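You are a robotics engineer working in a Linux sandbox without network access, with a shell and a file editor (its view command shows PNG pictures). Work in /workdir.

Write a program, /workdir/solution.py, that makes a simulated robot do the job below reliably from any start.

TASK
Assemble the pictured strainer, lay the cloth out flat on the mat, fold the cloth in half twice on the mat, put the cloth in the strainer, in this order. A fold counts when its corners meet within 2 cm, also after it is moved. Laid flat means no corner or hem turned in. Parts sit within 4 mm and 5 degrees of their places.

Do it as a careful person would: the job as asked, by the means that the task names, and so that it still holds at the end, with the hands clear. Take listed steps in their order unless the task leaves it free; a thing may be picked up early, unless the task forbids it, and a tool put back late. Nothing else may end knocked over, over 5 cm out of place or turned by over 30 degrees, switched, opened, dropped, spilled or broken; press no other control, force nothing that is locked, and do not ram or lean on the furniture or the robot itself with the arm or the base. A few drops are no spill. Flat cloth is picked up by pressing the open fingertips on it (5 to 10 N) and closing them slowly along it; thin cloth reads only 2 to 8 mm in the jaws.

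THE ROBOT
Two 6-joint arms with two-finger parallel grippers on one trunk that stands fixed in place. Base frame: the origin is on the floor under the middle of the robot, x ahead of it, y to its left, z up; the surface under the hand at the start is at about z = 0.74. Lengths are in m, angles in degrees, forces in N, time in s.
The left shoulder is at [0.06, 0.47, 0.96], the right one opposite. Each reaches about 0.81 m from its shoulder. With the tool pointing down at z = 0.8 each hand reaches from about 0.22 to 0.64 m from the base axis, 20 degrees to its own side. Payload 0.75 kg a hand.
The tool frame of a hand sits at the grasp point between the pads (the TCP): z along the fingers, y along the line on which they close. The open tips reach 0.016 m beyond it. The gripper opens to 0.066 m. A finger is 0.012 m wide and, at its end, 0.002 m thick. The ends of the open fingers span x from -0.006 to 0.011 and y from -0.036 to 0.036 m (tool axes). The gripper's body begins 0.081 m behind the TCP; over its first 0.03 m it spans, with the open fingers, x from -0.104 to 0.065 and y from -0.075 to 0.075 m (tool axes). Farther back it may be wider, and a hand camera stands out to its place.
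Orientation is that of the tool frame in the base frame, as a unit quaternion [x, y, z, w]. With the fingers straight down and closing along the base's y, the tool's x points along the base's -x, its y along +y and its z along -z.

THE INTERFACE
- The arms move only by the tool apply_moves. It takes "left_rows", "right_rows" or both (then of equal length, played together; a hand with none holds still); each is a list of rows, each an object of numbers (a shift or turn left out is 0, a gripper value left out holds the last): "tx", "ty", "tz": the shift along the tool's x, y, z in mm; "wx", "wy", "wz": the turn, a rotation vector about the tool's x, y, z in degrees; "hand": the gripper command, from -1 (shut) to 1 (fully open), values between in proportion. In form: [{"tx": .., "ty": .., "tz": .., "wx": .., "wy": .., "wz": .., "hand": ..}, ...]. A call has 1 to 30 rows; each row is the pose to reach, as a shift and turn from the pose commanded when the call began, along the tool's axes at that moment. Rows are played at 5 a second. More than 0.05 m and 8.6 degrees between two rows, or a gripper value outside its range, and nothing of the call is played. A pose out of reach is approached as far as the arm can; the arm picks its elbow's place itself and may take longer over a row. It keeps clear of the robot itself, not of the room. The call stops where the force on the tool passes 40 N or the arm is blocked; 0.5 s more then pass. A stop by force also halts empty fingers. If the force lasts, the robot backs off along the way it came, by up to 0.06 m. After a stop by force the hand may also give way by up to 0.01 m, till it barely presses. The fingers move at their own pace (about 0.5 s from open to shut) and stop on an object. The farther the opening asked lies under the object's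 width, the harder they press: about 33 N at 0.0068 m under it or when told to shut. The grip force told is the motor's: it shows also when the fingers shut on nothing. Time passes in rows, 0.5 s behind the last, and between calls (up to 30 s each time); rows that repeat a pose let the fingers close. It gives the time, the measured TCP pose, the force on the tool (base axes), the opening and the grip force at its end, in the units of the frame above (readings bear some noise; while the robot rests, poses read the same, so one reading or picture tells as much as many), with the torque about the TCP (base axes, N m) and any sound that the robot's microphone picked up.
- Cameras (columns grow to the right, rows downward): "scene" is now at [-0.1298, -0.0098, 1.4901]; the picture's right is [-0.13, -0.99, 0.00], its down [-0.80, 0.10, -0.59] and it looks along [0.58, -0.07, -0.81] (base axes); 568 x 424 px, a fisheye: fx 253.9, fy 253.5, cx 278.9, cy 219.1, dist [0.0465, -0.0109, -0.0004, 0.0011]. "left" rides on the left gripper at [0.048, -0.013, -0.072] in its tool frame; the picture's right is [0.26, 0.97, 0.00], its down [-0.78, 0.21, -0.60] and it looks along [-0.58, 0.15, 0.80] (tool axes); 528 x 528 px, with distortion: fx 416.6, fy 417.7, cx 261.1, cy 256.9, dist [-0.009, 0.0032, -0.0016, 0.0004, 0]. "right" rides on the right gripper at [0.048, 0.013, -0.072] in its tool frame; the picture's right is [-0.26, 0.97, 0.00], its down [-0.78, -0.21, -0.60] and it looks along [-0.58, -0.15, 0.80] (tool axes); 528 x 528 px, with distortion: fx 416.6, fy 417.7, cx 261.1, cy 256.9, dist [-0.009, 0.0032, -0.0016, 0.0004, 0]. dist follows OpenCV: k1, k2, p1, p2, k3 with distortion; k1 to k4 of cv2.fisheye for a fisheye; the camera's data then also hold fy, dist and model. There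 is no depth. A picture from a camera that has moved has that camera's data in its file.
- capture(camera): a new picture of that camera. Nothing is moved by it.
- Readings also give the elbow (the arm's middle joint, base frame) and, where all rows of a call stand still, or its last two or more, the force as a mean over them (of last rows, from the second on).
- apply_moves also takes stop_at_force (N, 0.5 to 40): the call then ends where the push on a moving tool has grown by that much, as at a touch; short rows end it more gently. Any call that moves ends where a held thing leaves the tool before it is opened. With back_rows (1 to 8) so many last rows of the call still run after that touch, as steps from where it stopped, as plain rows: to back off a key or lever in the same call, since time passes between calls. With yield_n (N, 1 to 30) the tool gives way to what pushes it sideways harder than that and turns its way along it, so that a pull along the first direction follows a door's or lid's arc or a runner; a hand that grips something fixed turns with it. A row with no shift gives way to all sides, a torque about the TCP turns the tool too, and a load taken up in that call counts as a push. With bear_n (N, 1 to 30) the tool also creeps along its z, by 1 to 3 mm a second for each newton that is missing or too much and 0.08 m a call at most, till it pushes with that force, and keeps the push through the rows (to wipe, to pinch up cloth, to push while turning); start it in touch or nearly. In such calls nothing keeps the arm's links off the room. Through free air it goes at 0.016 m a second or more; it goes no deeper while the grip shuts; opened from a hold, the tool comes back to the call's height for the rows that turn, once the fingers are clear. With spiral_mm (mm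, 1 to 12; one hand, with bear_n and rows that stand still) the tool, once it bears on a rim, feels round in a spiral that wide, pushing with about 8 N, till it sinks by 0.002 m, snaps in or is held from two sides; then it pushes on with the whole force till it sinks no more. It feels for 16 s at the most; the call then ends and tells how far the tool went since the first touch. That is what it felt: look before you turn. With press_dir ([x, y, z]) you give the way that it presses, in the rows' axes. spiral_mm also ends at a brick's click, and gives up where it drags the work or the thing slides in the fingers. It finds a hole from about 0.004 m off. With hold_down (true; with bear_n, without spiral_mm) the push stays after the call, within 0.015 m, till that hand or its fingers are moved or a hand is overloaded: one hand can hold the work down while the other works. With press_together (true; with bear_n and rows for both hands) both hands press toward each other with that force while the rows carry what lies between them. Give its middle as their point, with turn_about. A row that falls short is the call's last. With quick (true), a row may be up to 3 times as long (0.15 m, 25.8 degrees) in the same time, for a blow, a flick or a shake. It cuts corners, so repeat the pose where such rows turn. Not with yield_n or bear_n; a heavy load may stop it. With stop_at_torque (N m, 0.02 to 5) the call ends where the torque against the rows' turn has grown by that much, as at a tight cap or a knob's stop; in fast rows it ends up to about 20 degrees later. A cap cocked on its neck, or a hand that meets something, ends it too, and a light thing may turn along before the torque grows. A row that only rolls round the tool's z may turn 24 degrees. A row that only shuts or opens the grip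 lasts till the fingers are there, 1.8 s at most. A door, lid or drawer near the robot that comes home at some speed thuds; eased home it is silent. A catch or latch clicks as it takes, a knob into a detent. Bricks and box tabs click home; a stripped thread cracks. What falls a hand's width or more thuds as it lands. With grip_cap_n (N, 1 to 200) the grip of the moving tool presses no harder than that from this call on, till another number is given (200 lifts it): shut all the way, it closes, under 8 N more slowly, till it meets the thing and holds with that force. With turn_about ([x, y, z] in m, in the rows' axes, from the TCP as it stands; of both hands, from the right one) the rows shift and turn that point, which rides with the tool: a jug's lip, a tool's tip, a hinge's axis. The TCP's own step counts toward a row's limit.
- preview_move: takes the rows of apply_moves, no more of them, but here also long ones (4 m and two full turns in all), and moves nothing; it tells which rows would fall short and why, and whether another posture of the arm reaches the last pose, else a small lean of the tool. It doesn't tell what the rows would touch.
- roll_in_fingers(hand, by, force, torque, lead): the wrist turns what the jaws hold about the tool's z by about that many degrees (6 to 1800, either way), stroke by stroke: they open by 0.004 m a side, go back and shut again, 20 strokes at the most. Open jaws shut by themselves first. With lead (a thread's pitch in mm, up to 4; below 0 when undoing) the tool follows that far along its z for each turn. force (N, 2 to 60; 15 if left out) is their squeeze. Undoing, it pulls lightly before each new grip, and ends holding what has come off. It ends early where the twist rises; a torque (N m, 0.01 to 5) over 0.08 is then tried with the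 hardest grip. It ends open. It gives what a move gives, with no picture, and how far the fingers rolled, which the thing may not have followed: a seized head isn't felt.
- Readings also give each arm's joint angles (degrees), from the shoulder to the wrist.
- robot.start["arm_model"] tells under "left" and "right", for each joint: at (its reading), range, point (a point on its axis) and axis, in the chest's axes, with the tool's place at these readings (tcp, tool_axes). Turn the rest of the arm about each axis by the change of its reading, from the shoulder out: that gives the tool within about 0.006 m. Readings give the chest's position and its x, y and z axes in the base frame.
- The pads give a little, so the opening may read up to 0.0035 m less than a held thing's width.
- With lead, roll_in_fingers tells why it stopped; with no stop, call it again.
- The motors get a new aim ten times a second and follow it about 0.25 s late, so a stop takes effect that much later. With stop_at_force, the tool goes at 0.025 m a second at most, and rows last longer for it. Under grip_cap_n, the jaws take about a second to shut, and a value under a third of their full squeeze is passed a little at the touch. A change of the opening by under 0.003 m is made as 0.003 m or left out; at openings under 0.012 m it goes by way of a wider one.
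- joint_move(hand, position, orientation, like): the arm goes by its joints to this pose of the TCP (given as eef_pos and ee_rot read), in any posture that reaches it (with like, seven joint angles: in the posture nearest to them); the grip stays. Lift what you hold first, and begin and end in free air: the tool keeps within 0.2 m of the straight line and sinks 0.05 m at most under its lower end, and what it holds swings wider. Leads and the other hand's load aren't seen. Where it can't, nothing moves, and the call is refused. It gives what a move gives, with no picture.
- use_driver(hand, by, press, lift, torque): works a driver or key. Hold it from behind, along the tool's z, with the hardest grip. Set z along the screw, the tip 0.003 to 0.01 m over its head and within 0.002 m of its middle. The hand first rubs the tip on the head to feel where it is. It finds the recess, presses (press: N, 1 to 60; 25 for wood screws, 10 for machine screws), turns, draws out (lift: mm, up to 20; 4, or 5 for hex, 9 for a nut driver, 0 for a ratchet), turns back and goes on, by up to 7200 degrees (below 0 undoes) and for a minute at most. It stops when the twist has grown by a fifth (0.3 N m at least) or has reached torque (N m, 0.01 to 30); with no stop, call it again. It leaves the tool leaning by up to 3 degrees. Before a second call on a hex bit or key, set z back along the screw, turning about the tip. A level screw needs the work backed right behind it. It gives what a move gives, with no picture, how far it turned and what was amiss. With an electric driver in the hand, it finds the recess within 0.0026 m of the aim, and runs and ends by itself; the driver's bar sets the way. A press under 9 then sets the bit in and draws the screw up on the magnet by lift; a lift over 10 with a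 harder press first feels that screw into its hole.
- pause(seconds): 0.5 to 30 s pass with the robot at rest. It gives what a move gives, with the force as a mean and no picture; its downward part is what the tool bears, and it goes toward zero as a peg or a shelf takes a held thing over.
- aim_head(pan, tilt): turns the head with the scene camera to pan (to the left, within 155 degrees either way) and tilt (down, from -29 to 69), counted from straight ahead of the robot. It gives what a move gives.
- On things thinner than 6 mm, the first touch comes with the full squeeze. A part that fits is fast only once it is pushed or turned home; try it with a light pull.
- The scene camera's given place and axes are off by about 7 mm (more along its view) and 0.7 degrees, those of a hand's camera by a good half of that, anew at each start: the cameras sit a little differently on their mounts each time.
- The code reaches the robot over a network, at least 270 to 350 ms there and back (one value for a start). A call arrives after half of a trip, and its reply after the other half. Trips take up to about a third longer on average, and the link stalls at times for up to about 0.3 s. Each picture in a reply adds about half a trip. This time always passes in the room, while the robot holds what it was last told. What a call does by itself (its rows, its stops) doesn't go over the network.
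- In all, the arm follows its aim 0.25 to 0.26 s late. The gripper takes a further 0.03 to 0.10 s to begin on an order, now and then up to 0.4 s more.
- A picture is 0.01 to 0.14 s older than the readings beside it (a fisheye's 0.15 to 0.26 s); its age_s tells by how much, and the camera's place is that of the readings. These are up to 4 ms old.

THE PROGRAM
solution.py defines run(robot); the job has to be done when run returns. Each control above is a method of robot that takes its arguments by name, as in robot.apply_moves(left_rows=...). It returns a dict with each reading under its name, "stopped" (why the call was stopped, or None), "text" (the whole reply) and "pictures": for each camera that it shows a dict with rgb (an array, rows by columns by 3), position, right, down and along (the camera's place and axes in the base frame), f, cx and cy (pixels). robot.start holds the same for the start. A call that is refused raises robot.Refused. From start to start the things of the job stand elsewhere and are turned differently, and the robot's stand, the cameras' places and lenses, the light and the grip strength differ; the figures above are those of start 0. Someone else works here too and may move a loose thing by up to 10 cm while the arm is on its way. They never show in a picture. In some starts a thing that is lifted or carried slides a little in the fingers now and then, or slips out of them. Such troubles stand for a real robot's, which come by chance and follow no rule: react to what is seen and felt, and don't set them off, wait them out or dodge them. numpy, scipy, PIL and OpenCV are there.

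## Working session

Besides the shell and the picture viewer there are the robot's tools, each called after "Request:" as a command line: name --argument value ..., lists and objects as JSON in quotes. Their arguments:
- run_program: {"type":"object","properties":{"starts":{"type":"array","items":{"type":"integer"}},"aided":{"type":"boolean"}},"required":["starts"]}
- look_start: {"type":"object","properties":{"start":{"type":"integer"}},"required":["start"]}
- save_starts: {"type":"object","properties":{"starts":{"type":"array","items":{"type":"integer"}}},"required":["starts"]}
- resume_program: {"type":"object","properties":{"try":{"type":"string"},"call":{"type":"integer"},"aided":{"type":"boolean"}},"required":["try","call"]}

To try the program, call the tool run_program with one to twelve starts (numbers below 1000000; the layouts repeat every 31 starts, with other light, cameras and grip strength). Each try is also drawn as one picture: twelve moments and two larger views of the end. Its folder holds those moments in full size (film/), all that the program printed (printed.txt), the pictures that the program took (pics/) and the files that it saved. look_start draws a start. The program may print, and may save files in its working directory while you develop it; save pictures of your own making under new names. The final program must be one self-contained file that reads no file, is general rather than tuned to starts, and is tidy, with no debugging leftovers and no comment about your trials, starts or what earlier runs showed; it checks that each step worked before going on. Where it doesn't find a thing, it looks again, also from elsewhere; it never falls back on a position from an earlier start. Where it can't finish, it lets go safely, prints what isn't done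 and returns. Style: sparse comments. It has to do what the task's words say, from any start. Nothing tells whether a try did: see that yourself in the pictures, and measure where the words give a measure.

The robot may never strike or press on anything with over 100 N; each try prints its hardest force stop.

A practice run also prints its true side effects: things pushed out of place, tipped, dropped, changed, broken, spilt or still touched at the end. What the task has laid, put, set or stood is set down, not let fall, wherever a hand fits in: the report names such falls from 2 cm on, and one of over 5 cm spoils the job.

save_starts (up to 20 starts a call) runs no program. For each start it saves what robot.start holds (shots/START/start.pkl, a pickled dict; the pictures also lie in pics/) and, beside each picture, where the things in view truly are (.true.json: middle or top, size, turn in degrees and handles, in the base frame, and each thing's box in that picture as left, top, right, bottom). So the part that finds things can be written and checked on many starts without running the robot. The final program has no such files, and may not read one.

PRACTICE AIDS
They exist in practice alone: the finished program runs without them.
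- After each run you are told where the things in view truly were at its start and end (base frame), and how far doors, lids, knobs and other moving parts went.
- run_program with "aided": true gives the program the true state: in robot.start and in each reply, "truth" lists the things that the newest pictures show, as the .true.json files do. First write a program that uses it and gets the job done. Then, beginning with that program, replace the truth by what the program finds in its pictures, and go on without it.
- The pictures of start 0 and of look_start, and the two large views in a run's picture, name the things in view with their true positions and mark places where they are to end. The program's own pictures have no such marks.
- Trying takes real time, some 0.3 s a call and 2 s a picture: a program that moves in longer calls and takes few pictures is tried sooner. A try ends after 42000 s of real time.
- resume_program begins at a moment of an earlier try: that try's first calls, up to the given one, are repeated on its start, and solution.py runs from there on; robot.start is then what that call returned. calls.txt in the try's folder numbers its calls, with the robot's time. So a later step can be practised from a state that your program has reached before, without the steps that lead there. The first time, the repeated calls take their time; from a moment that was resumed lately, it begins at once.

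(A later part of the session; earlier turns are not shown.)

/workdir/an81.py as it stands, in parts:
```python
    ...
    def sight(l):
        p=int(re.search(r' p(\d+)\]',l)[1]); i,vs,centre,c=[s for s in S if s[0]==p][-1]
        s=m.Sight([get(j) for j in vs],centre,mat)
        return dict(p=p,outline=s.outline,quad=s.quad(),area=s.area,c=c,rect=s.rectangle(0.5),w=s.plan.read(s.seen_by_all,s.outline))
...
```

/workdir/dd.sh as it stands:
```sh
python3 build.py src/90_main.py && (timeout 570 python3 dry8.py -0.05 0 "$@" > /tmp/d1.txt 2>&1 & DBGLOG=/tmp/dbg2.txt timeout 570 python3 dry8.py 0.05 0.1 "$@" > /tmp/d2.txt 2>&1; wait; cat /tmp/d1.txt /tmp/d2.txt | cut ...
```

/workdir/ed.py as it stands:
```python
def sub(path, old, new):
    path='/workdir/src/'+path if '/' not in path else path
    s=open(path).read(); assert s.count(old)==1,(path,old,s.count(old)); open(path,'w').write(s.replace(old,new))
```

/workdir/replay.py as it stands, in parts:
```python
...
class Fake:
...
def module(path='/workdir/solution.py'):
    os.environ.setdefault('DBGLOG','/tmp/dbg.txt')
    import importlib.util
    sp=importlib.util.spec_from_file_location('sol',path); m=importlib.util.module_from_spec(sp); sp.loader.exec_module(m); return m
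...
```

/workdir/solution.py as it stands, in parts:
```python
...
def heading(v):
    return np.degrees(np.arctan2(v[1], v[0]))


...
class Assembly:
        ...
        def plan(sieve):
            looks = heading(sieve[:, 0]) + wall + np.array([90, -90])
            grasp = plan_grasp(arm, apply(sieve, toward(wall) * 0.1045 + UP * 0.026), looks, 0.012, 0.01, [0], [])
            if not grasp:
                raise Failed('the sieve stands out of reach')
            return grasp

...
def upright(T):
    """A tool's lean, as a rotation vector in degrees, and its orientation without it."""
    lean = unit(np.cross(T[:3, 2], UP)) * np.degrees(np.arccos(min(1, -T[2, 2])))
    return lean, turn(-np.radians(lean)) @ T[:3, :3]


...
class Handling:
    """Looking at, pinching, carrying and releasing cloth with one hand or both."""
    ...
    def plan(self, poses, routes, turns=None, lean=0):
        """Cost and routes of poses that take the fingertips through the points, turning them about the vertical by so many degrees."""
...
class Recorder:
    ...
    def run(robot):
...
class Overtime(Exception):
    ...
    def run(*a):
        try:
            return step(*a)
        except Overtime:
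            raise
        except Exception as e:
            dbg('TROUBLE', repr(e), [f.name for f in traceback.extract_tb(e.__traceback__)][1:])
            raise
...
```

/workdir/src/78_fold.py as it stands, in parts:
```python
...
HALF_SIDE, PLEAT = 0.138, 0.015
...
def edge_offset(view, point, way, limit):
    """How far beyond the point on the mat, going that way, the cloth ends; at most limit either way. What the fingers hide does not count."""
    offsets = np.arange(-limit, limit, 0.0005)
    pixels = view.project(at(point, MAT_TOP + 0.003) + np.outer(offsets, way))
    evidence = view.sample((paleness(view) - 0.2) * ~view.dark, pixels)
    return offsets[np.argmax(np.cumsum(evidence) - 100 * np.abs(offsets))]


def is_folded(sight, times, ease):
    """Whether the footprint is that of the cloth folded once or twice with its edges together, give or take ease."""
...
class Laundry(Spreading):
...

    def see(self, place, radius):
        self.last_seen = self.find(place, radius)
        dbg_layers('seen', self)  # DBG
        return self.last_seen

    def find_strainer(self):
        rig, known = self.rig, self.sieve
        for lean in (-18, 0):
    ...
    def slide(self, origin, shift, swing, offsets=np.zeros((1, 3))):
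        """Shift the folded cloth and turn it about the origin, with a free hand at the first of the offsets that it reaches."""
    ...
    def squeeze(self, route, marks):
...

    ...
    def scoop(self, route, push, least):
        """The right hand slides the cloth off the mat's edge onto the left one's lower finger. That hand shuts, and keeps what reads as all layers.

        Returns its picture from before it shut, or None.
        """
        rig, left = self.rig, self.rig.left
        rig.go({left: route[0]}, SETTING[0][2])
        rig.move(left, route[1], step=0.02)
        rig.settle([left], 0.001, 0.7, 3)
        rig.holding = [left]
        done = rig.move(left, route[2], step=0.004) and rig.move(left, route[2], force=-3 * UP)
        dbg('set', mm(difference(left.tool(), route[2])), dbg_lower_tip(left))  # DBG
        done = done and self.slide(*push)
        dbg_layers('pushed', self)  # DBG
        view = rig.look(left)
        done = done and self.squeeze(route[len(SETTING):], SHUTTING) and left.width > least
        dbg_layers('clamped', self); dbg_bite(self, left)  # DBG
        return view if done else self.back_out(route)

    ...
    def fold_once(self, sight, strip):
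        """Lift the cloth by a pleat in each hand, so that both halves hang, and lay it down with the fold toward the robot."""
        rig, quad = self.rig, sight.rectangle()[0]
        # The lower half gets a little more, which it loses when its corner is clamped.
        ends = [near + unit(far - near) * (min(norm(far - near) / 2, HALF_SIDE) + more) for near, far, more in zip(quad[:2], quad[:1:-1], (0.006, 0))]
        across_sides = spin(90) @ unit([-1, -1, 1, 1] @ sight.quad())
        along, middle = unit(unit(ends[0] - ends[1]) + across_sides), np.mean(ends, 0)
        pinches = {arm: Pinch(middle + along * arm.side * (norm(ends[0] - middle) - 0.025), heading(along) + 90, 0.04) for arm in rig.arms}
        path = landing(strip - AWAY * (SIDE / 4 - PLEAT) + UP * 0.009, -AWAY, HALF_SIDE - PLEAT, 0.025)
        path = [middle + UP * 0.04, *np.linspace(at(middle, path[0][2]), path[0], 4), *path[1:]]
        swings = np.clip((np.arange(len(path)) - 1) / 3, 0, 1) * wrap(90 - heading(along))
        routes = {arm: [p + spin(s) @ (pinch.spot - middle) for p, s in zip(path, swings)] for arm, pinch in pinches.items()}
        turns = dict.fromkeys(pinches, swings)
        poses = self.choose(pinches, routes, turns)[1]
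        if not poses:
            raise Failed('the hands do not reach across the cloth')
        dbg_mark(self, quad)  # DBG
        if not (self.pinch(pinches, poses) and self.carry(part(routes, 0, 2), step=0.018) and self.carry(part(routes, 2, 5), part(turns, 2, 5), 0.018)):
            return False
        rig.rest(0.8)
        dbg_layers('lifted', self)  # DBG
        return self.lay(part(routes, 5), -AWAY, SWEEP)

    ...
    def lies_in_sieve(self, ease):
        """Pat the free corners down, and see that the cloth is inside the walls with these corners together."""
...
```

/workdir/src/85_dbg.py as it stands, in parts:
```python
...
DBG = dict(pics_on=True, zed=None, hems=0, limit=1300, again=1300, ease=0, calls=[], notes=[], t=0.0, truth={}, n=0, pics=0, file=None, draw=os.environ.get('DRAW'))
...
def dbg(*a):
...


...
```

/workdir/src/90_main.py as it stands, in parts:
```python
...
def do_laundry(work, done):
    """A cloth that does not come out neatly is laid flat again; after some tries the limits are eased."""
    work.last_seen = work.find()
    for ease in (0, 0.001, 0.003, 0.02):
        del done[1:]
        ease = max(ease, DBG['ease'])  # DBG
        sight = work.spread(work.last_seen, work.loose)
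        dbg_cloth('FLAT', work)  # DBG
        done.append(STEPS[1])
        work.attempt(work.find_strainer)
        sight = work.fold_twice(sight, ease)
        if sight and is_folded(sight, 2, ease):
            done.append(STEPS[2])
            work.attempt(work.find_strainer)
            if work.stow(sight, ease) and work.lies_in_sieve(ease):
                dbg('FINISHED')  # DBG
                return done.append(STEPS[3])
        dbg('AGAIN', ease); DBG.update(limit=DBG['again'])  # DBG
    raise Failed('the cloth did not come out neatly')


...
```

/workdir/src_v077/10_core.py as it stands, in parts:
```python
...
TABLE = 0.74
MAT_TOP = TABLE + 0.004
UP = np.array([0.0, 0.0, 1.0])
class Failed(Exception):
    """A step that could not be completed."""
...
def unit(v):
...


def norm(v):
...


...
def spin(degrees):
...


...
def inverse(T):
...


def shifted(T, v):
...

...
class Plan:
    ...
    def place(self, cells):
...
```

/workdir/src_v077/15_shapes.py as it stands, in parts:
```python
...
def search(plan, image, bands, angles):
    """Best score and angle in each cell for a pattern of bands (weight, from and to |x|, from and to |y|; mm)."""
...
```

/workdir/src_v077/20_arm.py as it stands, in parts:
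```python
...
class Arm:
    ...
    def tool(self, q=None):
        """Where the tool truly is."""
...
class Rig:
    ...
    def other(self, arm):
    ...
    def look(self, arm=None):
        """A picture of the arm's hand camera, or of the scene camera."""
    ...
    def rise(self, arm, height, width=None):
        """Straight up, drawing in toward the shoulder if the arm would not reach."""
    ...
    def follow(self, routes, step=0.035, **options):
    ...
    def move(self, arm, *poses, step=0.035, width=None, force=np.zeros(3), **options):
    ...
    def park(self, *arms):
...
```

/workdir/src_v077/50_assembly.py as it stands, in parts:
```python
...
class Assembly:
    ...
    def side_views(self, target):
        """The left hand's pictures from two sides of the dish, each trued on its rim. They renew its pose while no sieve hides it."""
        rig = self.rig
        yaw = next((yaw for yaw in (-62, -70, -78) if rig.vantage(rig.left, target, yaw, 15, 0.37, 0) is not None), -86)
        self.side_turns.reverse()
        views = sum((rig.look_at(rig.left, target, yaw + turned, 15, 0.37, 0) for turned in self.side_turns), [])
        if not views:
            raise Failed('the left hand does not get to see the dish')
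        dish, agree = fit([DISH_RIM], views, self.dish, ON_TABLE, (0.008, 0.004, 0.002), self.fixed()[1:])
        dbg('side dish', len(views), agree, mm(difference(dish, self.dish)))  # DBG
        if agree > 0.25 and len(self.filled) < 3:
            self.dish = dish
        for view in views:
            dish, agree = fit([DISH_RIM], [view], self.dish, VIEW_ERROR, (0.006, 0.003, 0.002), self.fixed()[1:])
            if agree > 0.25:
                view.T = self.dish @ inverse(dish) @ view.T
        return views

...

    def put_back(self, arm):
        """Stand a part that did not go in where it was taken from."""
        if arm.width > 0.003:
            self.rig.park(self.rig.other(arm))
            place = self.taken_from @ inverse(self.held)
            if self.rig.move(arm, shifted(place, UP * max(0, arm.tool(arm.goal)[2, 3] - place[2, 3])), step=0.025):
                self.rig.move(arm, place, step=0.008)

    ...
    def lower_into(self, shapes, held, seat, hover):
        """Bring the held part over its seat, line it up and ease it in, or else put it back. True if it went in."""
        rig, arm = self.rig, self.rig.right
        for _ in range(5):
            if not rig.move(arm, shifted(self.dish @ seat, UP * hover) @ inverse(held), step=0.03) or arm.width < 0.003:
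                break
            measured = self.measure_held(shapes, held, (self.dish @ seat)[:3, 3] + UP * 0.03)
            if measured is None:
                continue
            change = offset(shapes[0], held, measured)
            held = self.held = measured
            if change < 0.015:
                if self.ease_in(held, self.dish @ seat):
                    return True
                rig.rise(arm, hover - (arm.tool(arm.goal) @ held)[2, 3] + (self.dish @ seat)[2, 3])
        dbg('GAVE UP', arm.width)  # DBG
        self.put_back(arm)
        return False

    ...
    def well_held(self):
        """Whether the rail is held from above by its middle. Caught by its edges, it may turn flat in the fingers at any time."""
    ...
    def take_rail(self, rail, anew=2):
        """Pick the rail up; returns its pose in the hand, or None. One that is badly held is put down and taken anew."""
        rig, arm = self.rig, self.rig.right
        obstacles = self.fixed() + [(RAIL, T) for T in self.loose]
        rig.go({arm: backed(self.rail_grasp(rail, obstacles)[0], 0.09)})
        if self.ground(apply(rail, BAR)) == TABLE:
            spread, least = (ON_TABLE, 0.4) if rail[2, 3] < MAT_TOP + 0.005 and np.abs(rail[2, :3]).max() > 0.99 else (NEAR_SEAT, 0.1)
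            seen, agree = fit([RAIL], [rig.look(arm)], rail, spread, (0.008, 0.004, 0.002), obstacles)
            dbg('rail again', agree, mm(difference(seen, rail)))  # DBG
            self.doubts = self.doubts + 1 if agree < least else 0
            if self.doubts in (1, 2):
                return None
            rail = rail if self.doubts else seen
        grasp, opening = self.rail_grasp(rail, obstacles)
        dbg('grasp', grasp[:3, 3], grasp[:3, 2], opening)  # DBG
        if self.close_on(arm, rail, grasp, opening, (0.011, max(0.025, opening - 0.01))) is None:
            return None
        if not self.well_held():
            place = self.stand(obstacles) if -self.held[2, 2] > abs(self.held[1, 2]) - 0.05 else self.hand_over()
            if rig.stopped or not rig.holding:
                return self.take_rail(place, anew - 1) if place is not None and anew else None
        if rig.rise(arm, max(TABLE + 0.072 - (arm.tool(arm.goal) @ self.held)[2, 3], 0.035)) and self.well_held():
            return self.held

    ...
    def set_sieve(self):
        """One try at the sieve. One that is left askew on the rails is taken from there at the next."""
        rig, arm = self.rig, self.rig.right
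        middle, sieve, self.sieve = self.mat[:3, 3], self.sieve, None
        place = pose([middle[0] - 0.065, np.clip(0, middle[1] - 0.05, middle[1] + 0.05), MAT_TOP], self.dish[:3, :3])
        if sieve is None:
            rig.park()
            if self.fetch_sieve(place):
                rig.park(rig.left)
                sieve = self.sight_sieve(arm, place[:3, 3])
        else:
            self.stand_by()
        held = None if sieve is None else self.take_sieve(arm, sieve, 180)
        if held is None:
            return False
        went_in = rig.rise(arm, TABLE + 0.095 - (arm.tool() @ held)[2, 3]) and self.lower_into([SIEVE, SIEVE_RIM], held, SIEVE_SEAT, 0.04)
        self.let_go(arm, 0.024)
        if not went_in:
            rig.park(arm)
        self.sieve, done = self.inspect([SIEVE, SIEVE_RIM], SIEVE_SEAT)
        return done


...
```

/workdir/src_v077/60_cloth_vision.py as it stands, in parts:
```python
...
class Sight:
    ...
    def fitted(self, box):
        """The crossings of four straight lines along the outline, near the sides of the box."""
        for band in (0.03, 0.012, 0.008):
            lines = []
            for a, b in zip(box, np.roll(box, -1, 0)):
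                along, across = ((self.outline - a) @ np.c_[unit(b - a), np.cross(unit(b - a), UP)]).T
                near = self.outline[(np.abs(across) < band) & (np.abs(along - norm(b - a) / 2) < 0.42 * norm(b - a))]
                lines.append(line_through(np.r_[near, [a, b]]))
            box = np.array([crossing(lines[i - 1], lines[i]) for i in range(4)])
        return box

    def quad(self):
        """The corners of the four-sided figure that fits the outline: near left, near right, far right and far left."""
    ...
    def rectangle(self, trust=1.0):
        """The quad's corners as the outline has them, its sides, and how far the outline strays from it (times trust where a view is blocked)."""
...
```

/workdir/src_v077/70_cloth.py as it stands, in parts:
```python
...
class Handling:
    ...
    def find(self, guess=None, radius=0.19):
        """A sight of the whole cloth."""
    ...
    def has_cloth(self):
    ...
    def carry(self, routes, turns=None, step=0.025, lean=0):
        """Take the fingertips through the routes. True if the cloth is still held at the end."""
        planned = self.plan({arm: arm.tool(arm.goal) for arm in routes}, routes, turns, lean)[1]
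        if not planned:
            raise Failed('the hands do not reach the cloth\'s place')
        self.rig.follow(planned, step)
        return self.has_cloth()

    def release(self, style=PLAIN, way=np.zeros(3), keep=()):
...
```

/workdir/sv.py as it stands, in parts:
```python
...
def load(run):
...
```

```bash
cd /workdir && cp -r src src_v078 && python3 - <<'E'
from ed import sub
sub('60_cloth_vision.py',"for band in (0.03, 0.012, 0.008):","for band in (0.05, 0.025, 0.012, 0.008):")
sub('78_fold.py','''        # The lower half gets a little more, which it loses when its corner is clamped.
        ends = [near + unit(far - near) * (min(norm(far - near) / 2, HALF_SIDE) + more) for near, far, more in zip(quad[:2], quad[:1:-1], (0.006, 0))]
''','''        # The outline is a little larger than the cloth.
        ends = [near + unit(far - near) * (min(norm(far - near) / 2, HALF_SIDE) - 0.002) for near, far in zip(quad[:2], quad[:1:-1])]
''')
sub('78_fold.py','''        view = rig.look(left)
        done = done and self.squeeze(''','''        view, way, rim = rig.look(left), unit(push.shift), push.origin + push.shift
        lack = 0.012 - max(edge_offset(view, rim + spin(90) @ way * 0.015 - way * 0.012, way, 0.02), 0)
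        dbg('lack', lack)  # DBG
        if done and lack > 0.0055:
            self.slide(rim - way * lack, way * lack, 0, push.offsets @ spin(push.swing).T)
            view = rig.look(left)
        done = done and self.squeeze(''')
sub('78_fold.py','''    def see(self, place, radius):
        self.last_seen = self.find(place, radius)
''','''    def see(self, place, radius):
        """A sight of the folded cloth. If it looks out of shape on the mat, it is looked at from farther off as well."""
        sights = [self.find(place, radius)]
        if place[2] < MAT_TOP + 0.02 and not any(is_folded(sights[0], times, 0) for times in (1, 2)):
            sights.append(self.find(sights[0].middle, radius + 0.04))
        self.last_seen = min(sights, key=lambda sight: sight.rectangle(0.5)[2])
''')
sub('90_main.py',"work.lies_in_sieve(ease)","work.lies_in_sieve(min(ease, 0.003))")
E
grep -n "self.see(" src/*.py | cut -c1-170; sed -n 1,30p src/40_parts.py; grep -nE "grasp|stood|meeting|held|side dish|rail again" runs/078_start310/dbg.txt | cut -c1-170 | sed -n 1,50p
```

```text
src/78_fold.py:397:        sight = self.see(strip, 0.17 if done else 0.19)
src/78_fold.py:406:                sight, tolerance = self.see(self.strip_place, 0.17), tolerance + 0.2
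src/78_fold.py:413:                sight, stroked = self.see(self.strip_place, 0.17), True
src/78_fold.py:416:                sight = self.see(sight.middle + toward(self.strip_heading) * 0.068 + [0, 0.02, 0], 0.12) if done else self.see(sight.middle, 0.17)
src/78_fold.py:422:        return self.see(sight.middle, 0.12)
src/78_fold.py:498:            sight = self.see(middle, 0.12)
src/78_fold.py:503:        sight = self.see(self.sieve[:3, 3], 0.12)
src/78_fold.py:507:            sight = self.see(self.sieve[:3, 3], 0.12)


# ---------------------------------------------------------------- the parts of the strainer

def mirrored(*boxes):
    """The boxes and their mirror images in y."""
    return list(boxes) + [[(a[0], -b[1], a[2]), (b[0], -a[1], b[2])] for a, b in boxes]


def frame(outer, inner, low, high):
    return mirrored([(-outer, inner, low), (outer, outer, high)]) + [
        [(inner, -outer, low), (outer, outer, high)], [(-outer, -outer, low), (-inner, outer, high)]]


def off_notches(p):
    return (np.abs(p[:, :2]).min(1) < 100) & ((np.abs(p[:, 0]) > 100) | (np.abs(wrap(p[:, 0], 75)) > 13))


def lit_blue(view):
    return blueness(view) + view.light


def lit_wood(view):
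    return 0.5 * np.maximum(woodiness(view), view.clipped) + view.light


# Each part's origin is in the middle of its underside. Rails and notches run along y.
DISH = Shape(frame(120, 113, 0, 50), blueness)
DISH_RIM = Shape([[(-120, -120, 47.5), (120, 120, 48)], [(-118, -118, 48), (118, 118, 50)]], lit_blue, off_notches)
RAIL = Shape([[(-8, -136, 8), (8, 136, 24)]] + mirrored([(-8, 122, 0), (8, 136, 8)], [(-8, 110, 24), (8, 136, 34)]), woodiness)
17:[51 110s p22] rail again 1.0 [ 0.5 -0.  -0.   0.   0.  -0. ]
18:[51 110s p22] grasp [ 0.574  -0.398   0.7635] [ 0. -0. -1.] 0.028
19:[57 117s p22] at grasp [-0.   0.1  0.1 -0.   0.2 -0.2] 0.0279 0.028
21:[64 128s p24] side dish 2 0.8961 [-0.5  0.9  0.  -0.  -0.  -0. ]
22:[64 128s p24] held 0.6512 [-0.7  0.3  0.6 -0.4 -0.4  0.1]
31:[79 145s p26] side dish 2 0.9691 [ 0.2  0.1 -0.  -0.  -0.  -0. ]
33:[82 150s p27] rail again 0.8421 [-0.3  0.2 -0.   0.  -0.  -0.1]
34:[82 150s p27] grasp [ 0.661  -0.174   0.7635] [ 0.3827  0.2346 -0.8936] 0.0331
35:[88 158s p27] at grasp [ 0.8 -0.8  0.6  0.3  0.  -0.5] 0.033 0.0331
37:[95 168s p29] side dish 2 0.883 [ 0.1 -0.1  0.  -0.  -0.   0. ]
38:[95 168s p29] held 0.863 [ 0.5 -0.2  1.8  0.3 -0.3  0.4]
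49:[112 191s p31] side dish 2 0.9278 [-0.1  0.2  0.  -0.  -0.  -0. ]
51:[115 196s p32] rail again 0.9 [-0.6 -0.6 -0.   0.  -0.  -0.1]
52:[115 196s p32] grasp [ 0.7577 -0.4467  0.7651] [ 0.6421 -0.0287 -0.766 ] 0.0345
53:[120 203s p32] at grasp [ 0.3  0.3 -0.2  0.   0.1  0.2] 0.035 0.0345
56:[123 209s p32] stood 0.0211 [-0.1 -0.1 -0.   0.   0.  -0.1]
57:[128 215s p33] rail again 1.0 [ 1.5  0.7 -0.   0.  -0.  -0.3]
58:[128 215s p33] grasp [ 0.674  -0.3933  0.7633] [ 0.2079 -0.001  -0.9781] 0.031
59:[131 219s p33] at grasp [-0.1 -0.6  0.5 -0.   0.  -0.3] 0.031 0.031
61:[133 222s p33] STOPPED stopped in row 3 (right hand): the held thing left the tool; the commanded pose is now the measured one
65:[149 256s p38] rail again 1.0 [-0.5 -0.9 -0.   0.  -0.  -0.1]
66:[149 256s p38] grasp [ 0.7065 -0.3949  0.7618] [ 0.3419 -0.008  -0.9397] 0.0325
67:[154 262s p38] at grasp [-1.6  1.3 -0.3  0.2  0.2 -0.1] 0.033 0.0325
69:[158 271s p38] meeting 0.06 45 90 -90 0
70:[165 283s p38] at grasp [0.7 0.5 1.4 0.1 0.3 0.3] 0.0361 0.036
72:[175 301s p38] stood True 0.015 [-0.4  0.8 -1.3  0.1  0.  -0.3]
73:[180 314s p38] grasp [ 0.3679 -0.0296  0.7675] [ 0.  0. -1.] 0.028
74:[185 320s p38] at grasp [ 0.9  0.4  0.8  0.3 -0.  -0.4] 0.0279 0.028
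76:[192 334s p40] side dish 2 0.0595 [-10.  -18.7  -0.    0.   -0.    3.4]
77:[192 334s p40] held 0.8723 [-0.6  6.1 -0.2  0.7 -0.2  0.6]
86:[207 351s p42] side dish 2 0.0577 [ -0.5 -29.8   0.   -0.    0.   -0.2]
91:[219 383s p47] rail again 0.8333 [ 0.2 -0.9 -0.   0.  -0.  -0.5]
92:[219 383s p47] grasp [ 0.4783 -0.3707  0.7635] [-0. -0. -1.] 0.028
93:[222 387s p47] at grasp [-0.5  0.3 -0.3  0.  -0.2 -0.4] 0.0279 0.028
100:    went_in = held is not None and self.lower_into([RAIL], held, seat, 0.034)
103:    measured = self.measure_held(shapes, held, (self.dish @ seat)[:3, 3] + UP * 0.03)
104:  File "solution.py", line 1207, in measure_held
```

```bash
cd /workdir && python3 - <<'E'
from ed import sub
sub('50_assembly.py','''    def put_back(self, arm):
        """Stand a part that did not go in where it was taken from."""
        if arm.width > 0.003:
            self.rig.park(self.rig.other(arm))
''','''    def lift(self, arm, place, least=0.0):
        """Raise the held part for its way between the dish and that place. Only from behind the dish does it pass no seated rail."""
        height = TABLE + (0.072 if place[0, 3] > self.dish[0, 3] + 0.13 else 0.095)
        return self.rig.rise(arm, max(height - (arm.tool(arm.goal) @ self.held)[2, 3], least))

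    def put_back(self, arm):
        """Stand a part that did not go in where it was taken from."""
        if arm.width > 0.003:
            self.rig.park(self.rig.other(arm))
            self.lift(arm, self.taken_from)
''')
sub('50_assembly.py',"if rig.rise(arm, max(TABLE + 0.072 - (arm.tool(arm.goal) @ self.held)[2, 3], 0.035)) and self.well_held():","if self.lift(arm, rail, 0.035) and self.well_held():")
sub('50_assembly.py',"went_in = rig.rise(arm, TABLE + 0.095 - (arm.tool() @ held)[2, 3]) and self","went_in = self.lift(arm, sieve) and self")
sub('50_assembly.py','''            if not rig.move(arm, shifted(self.dish @ seat, UP * hover) @ inverse(held), step=0.03) or arm.width < 0.003:
''','''            over = shifted(self.dish @ seat, UP * hover)
            above = shifted(over, UP * np.clip((arm.tool(arm.goal) @ held - over)[2, 3], 0, 0.03))
            if not rig.move(arm, above @ inverse(held), over @ inverse(held), step=0.03) or arm.width < 0.003:
''')
E
grep -h "side dish" runs/07[0-9]_*/dbg.txt | awk '{print $7}' | sort -n | head -20 | tr '\n' ' '; grep -n "def find_dish" -A32 src/40_parts.py
```

```text
0.0465 0.0577 0.0595 0.131 0.1444 0.1633 0.1784 0.2273 0.24 0.2428 0.2472 0.25 0.2579 0.2644 0.2655 0.2661 0.2685 0.271 0.2762 0.2764 48:def find_dish(rig, rails):
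49-    """The dish's pose, and a picture from above it. The rails are those seated on it."""
50-    for tilt in (45, 52):
51-        rig.take(rig.robot.aim_head(pan=0, tilt=tilt))
52-        T, score = dish_in([rig.look()], [0.48, -0.2], 0.26, 0.5)
53-        if score > 0.3:
54-            views = rig.look_at(rig.right, at(T[:3, 3], 0.79), 0, -18, 0.37, -0.2)
55-            guesses = [shifted(T, [dx, 0, 0]) for dx in ((0, -0.03, 0.03, -0.06, 0.06) if rails else (0,))]
56-            T, agree = max((fit([DISH_RIM], views, S, ON_TABLE, (0.02, 0.01, 0.004, 0.002), [(RAIL, S @ seat) for seat in rails])
57-                            for S in guesses), key=lambda found: found[1])
58-            dbg('dish', score, agree, T[:3, 3], heading(T[:, 0]), truth('stoneware dish'))  # DBG
59-            if agree > 0.4:
60-                return T, views
61-            rig.park(rig.right)
62-    raise Failed('the dish was not found')
63-
64-
65-def rolled(rail, degrees):
66-    return rail @ pose(BAR, turn([0, np.radians(degrees), 0])) @ pose(-BAR)
67-
68-
69-def grounded(rail):
70-    return shifted(rail, UP * (TABLE - apply(rail, RAIL.points)[:, 2].min()))
71-
72-
73-def on_its_feet(rail):
74-    return rail[2, 2] > 0.98 and rail[2, 3] < TABLE + 0.003
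75-
76-
77-def fit_rail(views, guesses, reaches, others):
78-    """The best fit to the guesses, which are poses with their spreads."""
79-    best = None, -1
80-    for T, spread in guesses:
```

```bash
cd /workdir && grep -H "side dish" runs/0[4-7]*/dbg.txt | awk '$7<0.2{print $1,$2,$7}' | sed 's/runs.//; s/.dbg.txt:.[0-9]*//' | tr '\n' ';' | cut -c1-1500; echo; grep -H "\] strainer" runs/0*/dbg.txt | tr -d '[]' | awk '($5*$5+$6*$6)>16{print $1,$5,$6}' | head
```

```text
056_start32 332s 0.1709;058_start65 340s 0.1011;059_start101 548s 0.1222;065_start190 125s 0.1954;070_start220 315s 0.0465;072_start227 363s 0.131;072_start232 524s 0.1633;074_start256 362s 0.1784;077_start279 325s 0.1444;078_start310 334s 0.0595;078_start310 351s 0.0577;
```

```bash
cd /workdir && python3 - <<'E'
from ed import sub
sub('50_assembly.py','''        if agree > 0.25 and len(self.filled) < 3:
            self.dish = dish
''','''        if agree < 0.1 and len(self.filled) < 3:
            raise Failed('the dish is not where it was')
        if agree > 0.25 and len(self.filled) < 3:
            self.dish = dish
''')
E
grep -nE "STEP|TROUBLE|STATE|area|DONE|CORNER|tip |stretched|pinched" runs/078_start311/dbg.txt | sed -n 1,90p | cut -c1-200
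```

```text
123:[280 445s p63] STATE open 0.31 top 0.799 [[680, 367, -2], [647, 271, -3], [533, 236, -3], [575, 369, 30]] sides [102 120 143 110]
124:[280 445s p63] area 0.3317
125:[280 445s p63] STEP open_out
126:[280 445s p63] CORNER left [0.6836 0.464  0.741 ] 1.607 off 3 2.7576 False
128:[286 459s p63] pinched [('left', 0.0029, array([ 1.6, -1.2,  5. ]))] [42]
130:[292 479s p64] area 0.412
131:[292 479s p64] tip 1.0932 [0.3812 0.1245] off 87 0.2296
133:[298 491s p64] pinched [('right', 0.0021, array([-0.8, -2.3,  3.4]))] [32]
134:[302 497s p64] stretched 0.2269 [2.5, 2.1]
139:[310 517s p65] area 0.4598
140:[310 517s p65] tip 1.099 [0.3761 0.1081] off 19 0.1995
142:[317 529s p65] pinched [('right', 0.0, array([-1.7, -1.1,  3.7]))] [26]
144:[324 538s p65] pinched [('right', 0.0023, array([1.4, 1.1, 3.2]))] [38]
145:[330 546s p65] stretched 0.2182 [2.5, 2.3]
150:[338 565s p66] area 0.4618
151:[338 565s p66] tip 4.8501 [ 0.4534 -0.0184] off 111 0.2297
153:[344 577s p66] pinched [('right', 0.0, array([ 0.7, -0.1,  2. ]))] [26]
155:[351 592s p66] pinched [('right', 0.0, array([1.6, 0.7, 2.2]))] [38]
157:[357 611s p66] pinched [('right', 0.0025, array([-0.2,  0.1,  2.5]))] [50]
158:[363 620s p66] stretched 0.2483 [2.5, 2.5]
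162:[365 624s p66] TROUBLE Failed("the hands do not reach the cloth's place") ['open_out', 'lay_out', 'lay', 'carry']
163:[368 642s p66] DONE run False [30.4, 30.6]
164:[381 662s p73] STATE open 0.27 top 0.78 [[346, 113, 1], [392, -79, 8], [318, -162, 1], [304, 49, 1]] sides [198 112 212  77]
165:[381 662s p73] area 0.2611
166:[381 662s p73] STEP open_out
167:[381 662s p73] CORNER left [0.3449 0.211  0.745 ] 2.4957 off 1 0.5819 False
169:[387 678s p73] pinched [('left', 0.0021, array([-0. , -1. ,  0.1]))] [42]
171:[392 696s p74] area 0.3606
172:[392 696s p74] tip 1.8238 [0.3776 0.0961] off 50 0.2581
174:[398 707s p74] pinched [('right', 0.0027, array([2.3, 1.3, 3. ]))] [32]
175:[407 719s p74] stretched 0.3085 [2.1, 2.1]
180:[415 739s p75] area 0.4428
181:[415 739s p75] tip 7.154 [0.4954 0.0144] off 89 0.2473
183:[422 752s p75] pinched [('right', 0.0013, array([ 2.1, -1.5,  3.7]))] [26]
185:[429 766s p75] pinched [('right', 0.0025, array([ 1.4, -2.7,  3.6]))] [38]
186:[436 775s p75] stretched 0.2761 [2.1, 2.5]
191:[444 794s p76] area 0.3548
192:[444 794s p76] tip 4.5343 [0.4287 0.0828] off 18 0.1896
194:[450 810s p76] pinched [('right', 0.0, array([ 2.7, -1.5,  4. ]))] [26]
196:[457 825s p76] pinched [('right', 0.0013, array([-1.9, -1.2,  4.2]))] [38]
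198:[463 834s p76] pinched [('right', 0.0027, array([-0.2, -0.5,  4.4]))] [50]
199:[468 842s p76] stretched 0.1909 [2.1, 2.7]
203:[478 865s p77] DONE run True [40.3, 65.9]
204:[481 868s p79] STATE open 0.36 top 0.78 [[556, 97, 1], [529, -134, 17], [344, -163, 9], [530, -130, 20]] sides [233 187 189 229]
205:[481 868s p79] area 0.3807
206:[481 868s p79] STEP open_out
207:[481 868s p79] CORNER left [ 0.3477 -0.062   0.745 ] 4.2369 off 4 3.689 False
209:[489 886s p79] pinched [('left', 0.0021, array([0.5, 0.7, 1.2]))] [42]
211:[494 902s p80] area 0.2619
212:[494 902s p80] tip 8.852 [0.3869 0.1625] off 56 0.1914
214:[501 919s p80] pinched [('right', 0.0053, array([ 3.5, -0.9,  5.4]))] [32]
215:[508 929s p80] stretched 0.2193 [1.9, 2.5]
220:[516 948s p81] area 0.6389
221:[516 948s p81] tip 1.8938 [ 0.4706 -0.0688] off 61 0.2699
223:[522 966s p81] pinched [('right', 0.0011, array([0.5, 0.5, 2.6]))] [26]
225:[528 975s p81] pinched [('right', 0.0021, array([-0.8,  0.4,  2.5]))] [38]
226:[534 984s p81] stretched 0.2852 [1.9, 2.1]
230:[536 987s p81] TROUBLE Failed("the hands do not reach the cloth's place") ['open_out', 'lay_out', 'lay', 'carry']
231:[539 996s p81] DONE run False [29.8, 30.0]
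232:[546 1004s p85] STATE open 0.3 top 0.784 [[311, -152, 1], [285, 42, 1], [313, 193, 22], [334, 5, 10]] sides [196 155 189 160]
233:[546 1004s p85] area 0.3099
234:[546 1004s p85] STEP open_out
235:[546 1004s p85] CORNER left [ 0.3544 -0.0219  0.745 ] 2.8049 off 54 0.3353 False
237:[554 1022s p85] pinched [('left', 0.0017, array([ 0.4, -0.1,  1.6]))] [42]
239:[559 1039s p86] area 0.3136
240:[559 1039s p86] tip 7.4927 [0.4809 0.1549] off 25 0.2053
241:[559 1039s p86] tip 7.9512 [0.4542 0.1693] off 51 0.1849
242:[561 1043s p86] DONE run False [30.4, 65.9]
243:[568 1052s p90] STATE open 0.36 top 0.784 [[368, 346, -2], [399, 95, 14], [487, 32, 15], [413, 169, 12]] sides [254 108 156 183]
244:[568 1052s p90] area 0.3722
245:[568 1052s p90] STEP open_out
246:[568 1052s p90] CORNER left [0.4957 0.128  0.741 ] 3.1289 off 9 0.0113 False
248:[575 1068s p90] pinched [('left', 0.0013, array([-3.3, -3.3,  0.1]))] [42]
250:[582 1077s p90] pinched [('left', 0.0013, array([-3.1, -2.3, -0. ]))] [54]
252:[587 1094s p91] area 0.5106
253:[587 1094s p91] tip 7.9109 [0.5026 0.0792] off 56 0.2838
254:[587 1094s p91] tip 8.4795 [0.5421 0.0912] off 38 0.2867
255:[589 1098s p91] DONE run False [30.2, 65.9]
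256:[593 1103s p93] STATE open 0.47 top 0.771 [[554, -43, 2], [413, 107, 16], [430, 304, 10], [371, 69, 12]] sides [206 198 242 215]
257:[593 1103s p93] area 0.4979
258:[593 1103s p93] STEP open_out
259:[593 1103s p93] CORNER left [0.3549 0.2433 0.741 ] 4.722 off 69 0.245 False
261:[600 1124s p93] pinched [('left', 0.0067, array([ 2.7, -1.5,  2.5]))] [42]
263:[604 1131s p93] DONE run False [29.8, 65.9]
264:[609 1136s p95] STATE open 0.47 top 0.773 [[541, -52, 12], [412, 115, 16], [433, 308, 9], [366, 77, 12]] sides [212 194 240 218]
265:[609 1136s p95] area 0.4992
266:[609 1136s p95] STEP open_out
267:[609 1136s p95] CORNER left [0.4353 0.4089 0.745 ] 2.905 off 3 0.6621 False
269:[615 1153s p95] pinched [('left', 0.0017, array([-2.1,  1.3,  0.3]))] [42]
271:[620 1172s p96] area 0.5209
```

```bash
cd /workdir && grep -H "TROUBLE Fail\|TROUBLE [A-Z][a-zA-Z]*Error" runs/07[0-9]_*/dbg.txt runs/069*/dbg.txt | sed 's/runs.\(...\)_start\([0-9]*\).*TROUBLE/\2/' | awk '{r=$1; $1=""; a[$0]=a[$0]" "r} END{for(k in a) print k, a[k]}' | cut -c1-250; cat replay.py | head -60
```

```text
 Failed('no two corners of the cloth are in reach') ['lay_by_corners']  251 281
 Failed("the hands do not reach the cloth's corners") ['square_up', 'smooth_singly', 'smooth']  219 249 280 280 280 280 280 280 311 312
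 Failed("the hands do not reach the cloth's place") ['open_out', 'lay_out', 'lay', 'carry']  311 311
"""replay.py RUN_DIR [draw]: runs solution.py on the logged replies of a try"""
import sys,os,pickle,glob,cv2,numpy as np,runpy,shutil
class End(BaseException): pass
class Fake:
    class Refused(Exception): pass
    def __init__(s,d):
        s.start,s.calls,s.notes=pickle.load(open(d+'/log.pkl','rb')); s.i=0
        s.pics=[f for f in sorted(glob.glob(d+'/pics/*.png'),key=lambda f:int(os.path.basename(f).split('_')[0])) if not os.path.basename(f).startswith('000_')]
        n=sum(len(c[2]['pictures']) for c in s.calls if not isinstance(c[2],str)); s.pics=s.pics[len(s.pics)-n:]; s.k=0
    def __getattr__(s,name):
        def call(**k):
            if s.i>=len(s.calls) or s.calls[s.i][0]!=name: raise End(f'replay ends at call {s.i}')
            r=s.calls[s.i][2]; s.i+=1
            if isinstance(r,str): raise s.Refused(r)
            r=dict(r); r['pictures']={c:dict(p) for c,p in r['pictures'].items()}
            for c,p in r['pictures'].items():
                assert c in s.pics[s.k]; p['rgb']=cv2.imread(s.pics[s.k])[...,::-1].copy(); s.k+=1
            return r
        return call
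def module(path='/workdir/solution.py'):
    os.environ.setdefault('DBGLOG','/tmp/dbg.txt')
    import importlib.util
    sp=importlib.util.spec_from_file_location('sol',path); m=importlib.util.module_from_spec(sp); sp.loader.exec_module(m); return m
if __name__=='__main__':
    if len(sys.argv)>2:
        shutil.rmtree('/workdir/draw',ignore_errors=True); os.makedirs('/workdir/draw'); os.environ['DRAW']='/workdir/draw'
    try: module().run(Fake(sys.argv[1]))
    except End as e: print(e)
```

```bash
cd /workdir && cp solution.py /tmp/sol078.py && cat > an117.py <<'E'
import replay,os,numpy as np,pickle,sys
os.environ['DBGLOG']='/tmp/dbg311.txt'
m=replay.module('/tmp/sol078.py')
carry=m.Handling.carry
def c2(self,routes,turns=None,step=0.025,lean=0):
    try: return carry(self,routes,turns,step,lean)
    except m.Failed:
        os.environ['LEGS']='1'; d=m.dbg; m.dbg=print
        print('FAIL',m.DBG['n'],{a.name:np.degrees(a.goal).round() for a in routes},{a.name:np.round(r,3).tolist() for a,r in routes.items()})
        poses={arm: arm.tool(arm.goal) for arm in routes}
        print([(a.name,m.heading(m.upright(T)[1][:,0]),np.round(m.upright(T)[0])) for a,T in poses.items()])
        self.plan(poses,routes,turns,lean)
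        for a in routes: print(a.name,self.plan({a:poses[a]},{a:routes[a]})[0])
        for tl in (0,20,-20,40,-40):
            print(tl,[round(self.plan(poses,routes,{self.rig.left:[tl]*4,self.rig.right:[tr]*4})[0],1) for tr in (0,20,-20,40,-40)]) if os.environ.pop('LEGS',1) else 0
        m.dbg=d
        raise
m.Handling.carry=c2
try: m.run(replay.Fake('runs/078_start311'))
except replay.End as e: print(e)
E
time python3 an117.py 2>&1 | cut -c1-400
```

```text
FAIL 365 {'left': array([48.,  1., 92.,  0., 89., 66.]), 'right': array([ 61.,  24.,  59.,  -0.,  92., -79.])} {'left': [[0.2, 0.201, 1.015], [0.2, 0.201, 0.955], [0.29, 0.201, 0.955], [0.558, 0.201, 0.752]], 'right': [[0.2, -0.045, 1.015], [0.2, -0.045, 0.955], [0.29, -0.045, 0.955], [0.558, -0.045, 0.752]]}
[('left', np.float64(-160.7494627224696), array([ 0., -0.,  0.])), ('right', np.float64(-39.025759016072435), array([ 3., -2.,  0.]))]
no leg 3 [array([0.5577, 0.2011, 0.752 ]), array([ 0.5577, -0.0452,  0.752 ])]
left 0.3111111406271494
no leg 3 [array([ 0.5577, -0.0452,  0.752 ])]
right inf
0 [inf, inf, np.float64(1.9), np.float64(2.9), np.float64(1.9)]
20 [inf, inf, np.float64(1.6), np.float64(2.6), np.float64(1.6)]
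-20 [inf, inf, np.float64(1.9), np.float64(2.9), np.float64(1.9)]
40 [inf, inf, np.float64(1.6), np.float64(2.6), np.float64(1.6)]
-40 [inf, inf, np.float64(1.9), np.float64(2.9), np.float64(1.9)]
FAIL 536 {'left': array([ 44.,  -4., 100.,   0.,  85., -12.]), 'right': array([62., 24., 62., -2., 90., 80.])} {'left': [[0.2, 0.236, 1.002], [0.2, 0.236, 0.942], [0.29, 0.236, 0.942], [0.544, 0.236, 0.752]], 'right': [[0.2, -0.047, 1.002], [0.2, -0.047, 0.942], [0.29, -0.047, 0.942], [0.544, -0.047, 0.752]]}
[('left', np.float64(125.67262589170835), array([ 0., -0.,  0.])), ('right', np.float64(161.85995582110337), array([ 2., -3.,  0.]))]
no leg 3 [array([0.5442, 0.2362, 0.752 ]), array([ 0.5442, -0.047 ,  0.752 ])]
left 3.796507494967405e-15
no leg 3 [array([ 0.5442, -0.047 ,  0.752 ])]
right inf
0 [inf, inf, inf, np.float64(0.9), inf]
20 [inf, inf, inf, np.float64(0.9), inf]
-20 [inf, inf, inf, np.float64(0.9), inf]
40 [inf, inf, inf, np.float64(0.9), inf]
-40 [inf, inf, inf, np.float64(0.9), inf]
real	1m16.936s
user	1m10.055s
sys	0m9.575s
```

```bash
cd /workdir && python3 - <<'E'
from ed import sub
sub('70_cloth.py','''        """Take the fingertips through the routes. True if the cloth is still held at the end."""
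        planned = self.plan({arm: arm.tool(arm.goal) for arm in routes}, routes, turns, lean)[1]
        if not planned:
            raise Failed('the hands do not reach the cloth\\'s place')
        self.rig.follow(planned, step)
        return self.has_cloth()
''','''        """Take the fingertips through the routes, twisted a little if need be. True if the cloth is still held at the end."""
        poses, turns = {arm: arm.tool(arm.goal) for arm in routes}, turns or {arm: [0] * len(route) for arm, route in routes.items()}
        for twist in (0, 20, -20):
            planned = self.plan(poses, routes, {arm: np.add(turns[arm], twist) for arm in routes}, lean)[1]
            if planned:
                self.rig.follow(planned, step)
                return self.has_cloth()
        raise Failed('the hands do not reach the cloth\\'s place')
''')
E
diff <(grep -n "edges = \|right: \[(end\|travel, spot\|shifts = " src_v077/78_fold.py | cut -d: -f2-) <(grep -n "edges = \|right: \[(end\|travel, spot\|shifts = " src/78_fold.py| cut -d: -f2-)
cat > an118.py <<'E'
import sys,glob,re,sv,numpy as np,pickle
m=sv.m; m.dbg=lambda *a:None
rows=[]
for pat in sys.argv[1:]:
  for d in sorted(glob.glob(f'runs/{pat}*')):
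    cur=None;ld=None
    for l in open(d+'/dbg.txt'):
        if 'STEP fold_again' in l: cur=dict(run=d[5:].replace('start',''),pre=last)
        g=re.search(r'Z (\w+) held (\[.*?\]) free (\[.*?\]) h-f (\[.*?\]).*most (\d+)',l)
        if g: last=[eval(g.group(k)) for k in (2,3,4,5)]
        if not cur: continue
        if '] scoop' in l: tip=np.array(re.search(r'\[([^\]]*)\] \[[^\]]*\]$',l).group(1).split(),float)
        if '] slide' in l: way=m.unit(np.array(re.findall(r'\[([^\]]*)\]',l)[2].split(),float))
        if '] bite left' in l and 'bite' not in cur:
            cur['bite']=np.array(eval(l.split('left')[1])); p=int(re.search(r'p(\d+)\]',l).group(1))
            try: ld=ld or sv.load(d[5:])
            except Exception: cur=None; continue
            cur['my']=round(ld[0][1,3],2)
            cur['e']=1000*(m.edge_offset(ld[1](p),tip+way*0.017+m.spin(90)@way*0.015-way*0.012,way,0.02)-0.012)
        if '] pulled [[' in l: cur['h']=float(l.split()[-1])
        if '] hem' in l and 'width' in l: cur['hem'],cur['width']=[1000*float(x) for x in l.split()[4::2]]
        if '] turnover' in l: cur['to']=[int(x) for x in l.split()[4:8]]
        if '] slack' in l: cur['slack']=1000*float(l.split()[-1])
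        if '] aim' in l: cur['aim']=np.array(re.findall(r'-?[\d.]+',l.split('aim')[1]),float)
        if g and g.group(1) in('over','released','hover') and g.group(1) not in cur: cur[g.group(1)]=last
        if 'folded? 2' in l and 'aim' in cur and 'released' in cur: cur['pat']=last; rows.append(cur); cur=None
        if 'AGAIN' in l: cur=None
pickle.dump(rows,open('/tmp/r118.pkl','wb'))
for r in rows:
    t=np.radians(r['h']); R=np.array([[np.cos(t),np.sin(t)],[-np.sin(t),np.cos(t)]]); f=lambda v:np.round(R@v[:2]).astype(int)
    r['hf']=R@r['pat'][2][:2]; r['held']=R@r['pat'][0][:2]
    print(r['run'],r['my'],r['to'],'bite',r['bite'][:,[0,2]].tolist(),'e',round(r['e'],1),'hem',round(r['hem']),'w',round(r['width']),'aim',r['aim'],'over',f(r['over'][2]),'pat',f(r['pat'][2]),'held',f(r['pat'][0]),r['pat'][3])
pickle.dump(rows,open('/tmp/r118.pkl','wb'))
E
python3 an118.py 072 073 074 077 078 | sed 's/  */ /g; s/, /,/g'
```

```text
2,3c2,4
<         edges = {left: [(end + along * (hem - 0.003) - out * 0.015, along, 1), (end + along * 0.015 + out * 0.02, out, 0.5)],
<                  right: [(end + along * 0.01 - out * (width + 0.001), -out, 0.5)]}
---
>         edges = {left: [(end + along * (hem - 0.005) - out * 0.015, along, 1), (end + along * 0.015 + out * 0.023, out, 0.5)],
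>                  right: [(end + along * 0.01 - out * (width - 0.003), -out, 0.5)]}
>         shifts = {left: shift, right: shift + out * slack + np.cross(out, UP) * 0.6 * (shift @ out)}
072_224 -0.05 [180,15,10,50] bite [[20,-20],[27,-14]] e -5.0 hem 28 w 119 aim [-4.5 -2. 0.5] over [-9 -7] pat [-5 3] held [-7 2] 10
072_225 -0.05 [180,12,5,50] bite [[22,-21],[23,-20]] e 3.0 hem 30 w 119 aim [ 0. -12.5 8. ] over [-6 -3] pat [0 7] held [-3 -4] 10
072_226 0.01 [180,24,15,49] bite [[31,-21],[26,-24]] e 3.0 hem 36 w 118 aim [ 8. -0.5 0.5] over [-17 -9] pat [-4 2] held [-8 11] 14
072_227 -0.05 [180,13,10,50] bite [[25,-23],[27,-19]] e 2.0 hem 32 w 116 aim [ 0. -2.5 3.5] over [-8 0] pat [-4 7] held [-2 5] 13
072_228 0.05 [180,28,10,50] bite [[23,-20],[23,-24]] e 4.5 hem 32 w 116 aim [ 6. -8.5 12. ] over [-16 1] pat [-9 11] held [-6 5] 20
072_229 0.05 [180,33,15,49] bite [[31,-15],[23,-21]] e -2.0 hem 34 w 116 aim [ 0. -4.5 7.5] over [-21 -3] pat [-11 6] held [-1 11] 19
072_230 0.05 [180,30,5,50] bite [[8,-20],[14,-20]] e -3.0 hem 27 w 119 aim [ 0. -2.5 -0.5] over [-23 7] pat [-7 14] held [-9 1] 32
072_232 0.0 [180,27,10,50] bite [[22,-22],[21,-17]] e 1.5 hem 30 w 112 aim [ 1.5 -8. 8. ] over [-15 0] pat [-6 2] held [-2 4] 11
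073_249 0.1 [180,39,12,45] bite [[22,-21],[18,-25]] e 2.0 hem 28 w 113 aim [ -5. -11. 11.5] over [-18 1] pat [-4 4] held [-5 7] 10
073_250 0.05 [180,28,5,50] bite [[22,-10],[21,-19]] e -0.5 hem 26 w 115 aim [ 6. -15. 8.] over [-17 3] pat [-5 1] held [ 0 15] 19
073_251 -0.05 [180,13,10,50] bite [[23,-14],[31,-22]] e 0.5 hem 31 w 118 aim [ 1.5 -5.5 4. ] over [-12 -8] pat [-1 5] held [ 6 -7] 16
073_252 0.04 [180,30,10,50] bite [[24,-21],[18,-24]] e 1.5 hem 28 w 113 aim [ 4. -8.5 8. ] over [-14 4] pat [-1 7] held [-8 7] 14
073_254 -0.04 [180,19,10,50] bite [[27,-20],[24,-21]] e 3.5 hem 34 w 116 aim [ 2. -1. 2.5] over [-12 -7] pat [-7 -2] held [-4 11] 19
073_262 0.05 [180,30,13,50] bite [[26,-25],[26,-24]] e 5.5 hem 32 w 112 aim [ 5.5 -6. 6.5] over [-26 2] pat [-20 12] held [-8 11] 30
074_255 -0.05 [180,17,10,50] bite [[15,-24],[12,-20]] e -7.5 hem 27 w 117 aim [ 3.5 -9. 9. ] over [-16 -2] pat [-10 8] held [0 3] 16
074_256 -0.05 [180,14,10,50] bite [[8,-20],[12,-26]] e 2.5 hem 26 w 116 aim [ 8. -7.5 6. ] over [-17 9] pat [-4 17] held [3 6] 31
074_257 0.01 [180,22,15,49] bite [[29,-19],[27,-25]] e 5.0 hem 34 w 119 aim [ 0. -2. 0.] over [-24 -8] pat [-9 10] held [-3 4] 16
074_258 -0.05 [180,14,10,50] bite [[28,-26],[16,-16]] e 1.0 hem 33 w 109 aim [ 3. -9. 7.] over [-11 4] pat [-6 10] held [6 3] 20
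074_258 -0.05 [180,13,5,50] bite [[22,2],[15,-22]] e 1.5 hem 26 w 115 aim [ 5. -15. 3.5] over [-1 -4] pat [ 2 -8] held [ 0 -29] 28
074_259 0.05 [180,34,8,50] bite [[24,-19],[19,-22]] e 4.5 hem 30 w 118 aim [ 5.5 -11. 3.5] over [-19 3] pat [-4 10] held [-8 7] 17
074_263 0.0 [180,20,10,50] bite [[24,-13],[17,-20]] e -3.5 hem 28 w 120 aim [ 6.5 -6. 6. ] over [-7 -4] pat [1 1] held [-7 6] 9
077_279 -0.05 [180,15,5,50] bite [[23,-19],[23,-12]] e -3.0 hem 28 w 122 aim [ 8.5 -1.5 0. ] over [-14 -4] pat [-4 -6] held [-8 18] 19
077_281 0.05 [180,28,5,50] bite [[21,-22],[17,-27]] e 4.5 hem 26 w 113 aim [ 5. -9. 4.] over [-15 5] pat [-2 17] held [-6 7] 20
077_281 0.05 [180,30,10,50] bite [[24,-18],[18,-25]] e -0.5 hem 29 w 119 aim [ 6.5 -7.5 7.5] over [-14 5] pat [-7 12] held [-11 8] 22
077_283 0.04 [180,29,15,49] bite [[27,-15],[26,-23]] e 4.5 hem 32 w 111 aim [ 3.5 -6. 12.5] over [ -8 -11] pat [-2 2] held [0 7] 9
077_284 -0.06 [180,14,5,50] bite [[28,-20],[25,-23]] e 5.5 hem 28 w 118 aim [ 0.5 -14. 5.5] over [-6 3] pat [0 9] held [-7 3] 14
077_285 -0.04 [180,17,5,50] bite [[22,-22],[21,-25]] e 1.5 hem 28 w 117 aim [ 1. -4. 4.5] over [-8 2] pat [0 8] held [-2 4] 11
077_286 -0.05 [180,16,10,50] bite [[26,-21],[23,-25]] e 4.5 hem 32 w 116 aim [ 1. -6.5 2.5] over [-10 -4] pat [-4 3] held [-6 5] 11
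077_287 -0.05 [180,13,10,50] bite [[20,-24],[23,-23]] e 4.0 hem 29 w 118 aim [ 0.5 -6.5 7. ] over [-3 -2] pat [4 6] held [-2 -1] 9
077_288 0.0 [180,18,5,50] bite [[20,-15],[22,-21]] e 0.5 hem 27 w 119 aim [ 4. -10.5 5.5] over [-7 1] pat [3 7] held [-2 5] 11
077_288 0.0 [180,22,10,50] bite [[26,-19],[20,-24]] e 1.5 hem 30 w 118 aim [ 3.5 -6.5 6.5] over [-7 -3] pat [0 5] held [-6 6] 10
078_289 -0.05 [180,12,5,50] bite [[24,-13],[24,-17]] e -4.5 hem 32 w 118 aim [ 5.5 -10.5 11.5] over [-12 -12] pat [ 2 -4] held [-3 9] 13
078_290 0.05 [180,29,10,50] bite [[21,-23],[20,-20]] e 1.5 hem 30 w 114 aim [ 9.5 -11. 14.5] over [-21 7] pat [-10 12] held [-8 5] 20
078_293 0.05 [180,29,10,50] bite [[21,-24],[17,-26]] e 5.0 hem 29 w 117 aim [ 7. -10. 13.] over [-19 -1] pat [-9 8] held [-5 4] 17
078_294 0.0 [180,16,5,50] bite [[28,-4],[24,-12]] e -6.5 hem 26 w 124 aim [ 7. -9. 4.5] over [ 0 -10] pat [ 5 -2] held [-2 8] 9
078_312 0.05 [180,34,8,50] bite [[25,-21],[22,-23]] e 2.5 hem 28 w 116 aim [ 7. -6.5 8.5] over [-15 3] pat [-4 11] held [-4 3] 16
078_313 -0.05 [180,15,5,50] bite [[24,-17],[23,-23]] e 1.5 hem 30 w 115 aim [ 5. -8.5 9.5] over [-14 -6] pat [0 4] held [-4 7] 11
078_314 0.05 [180,39,7,50] bite [[23,-22],[16,-28]] e 3.5 hem 26 w 110 aim [ 5.5 -6.5 16.5] over [-14 -6] pat [6 4] held [-6 14] 19
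```

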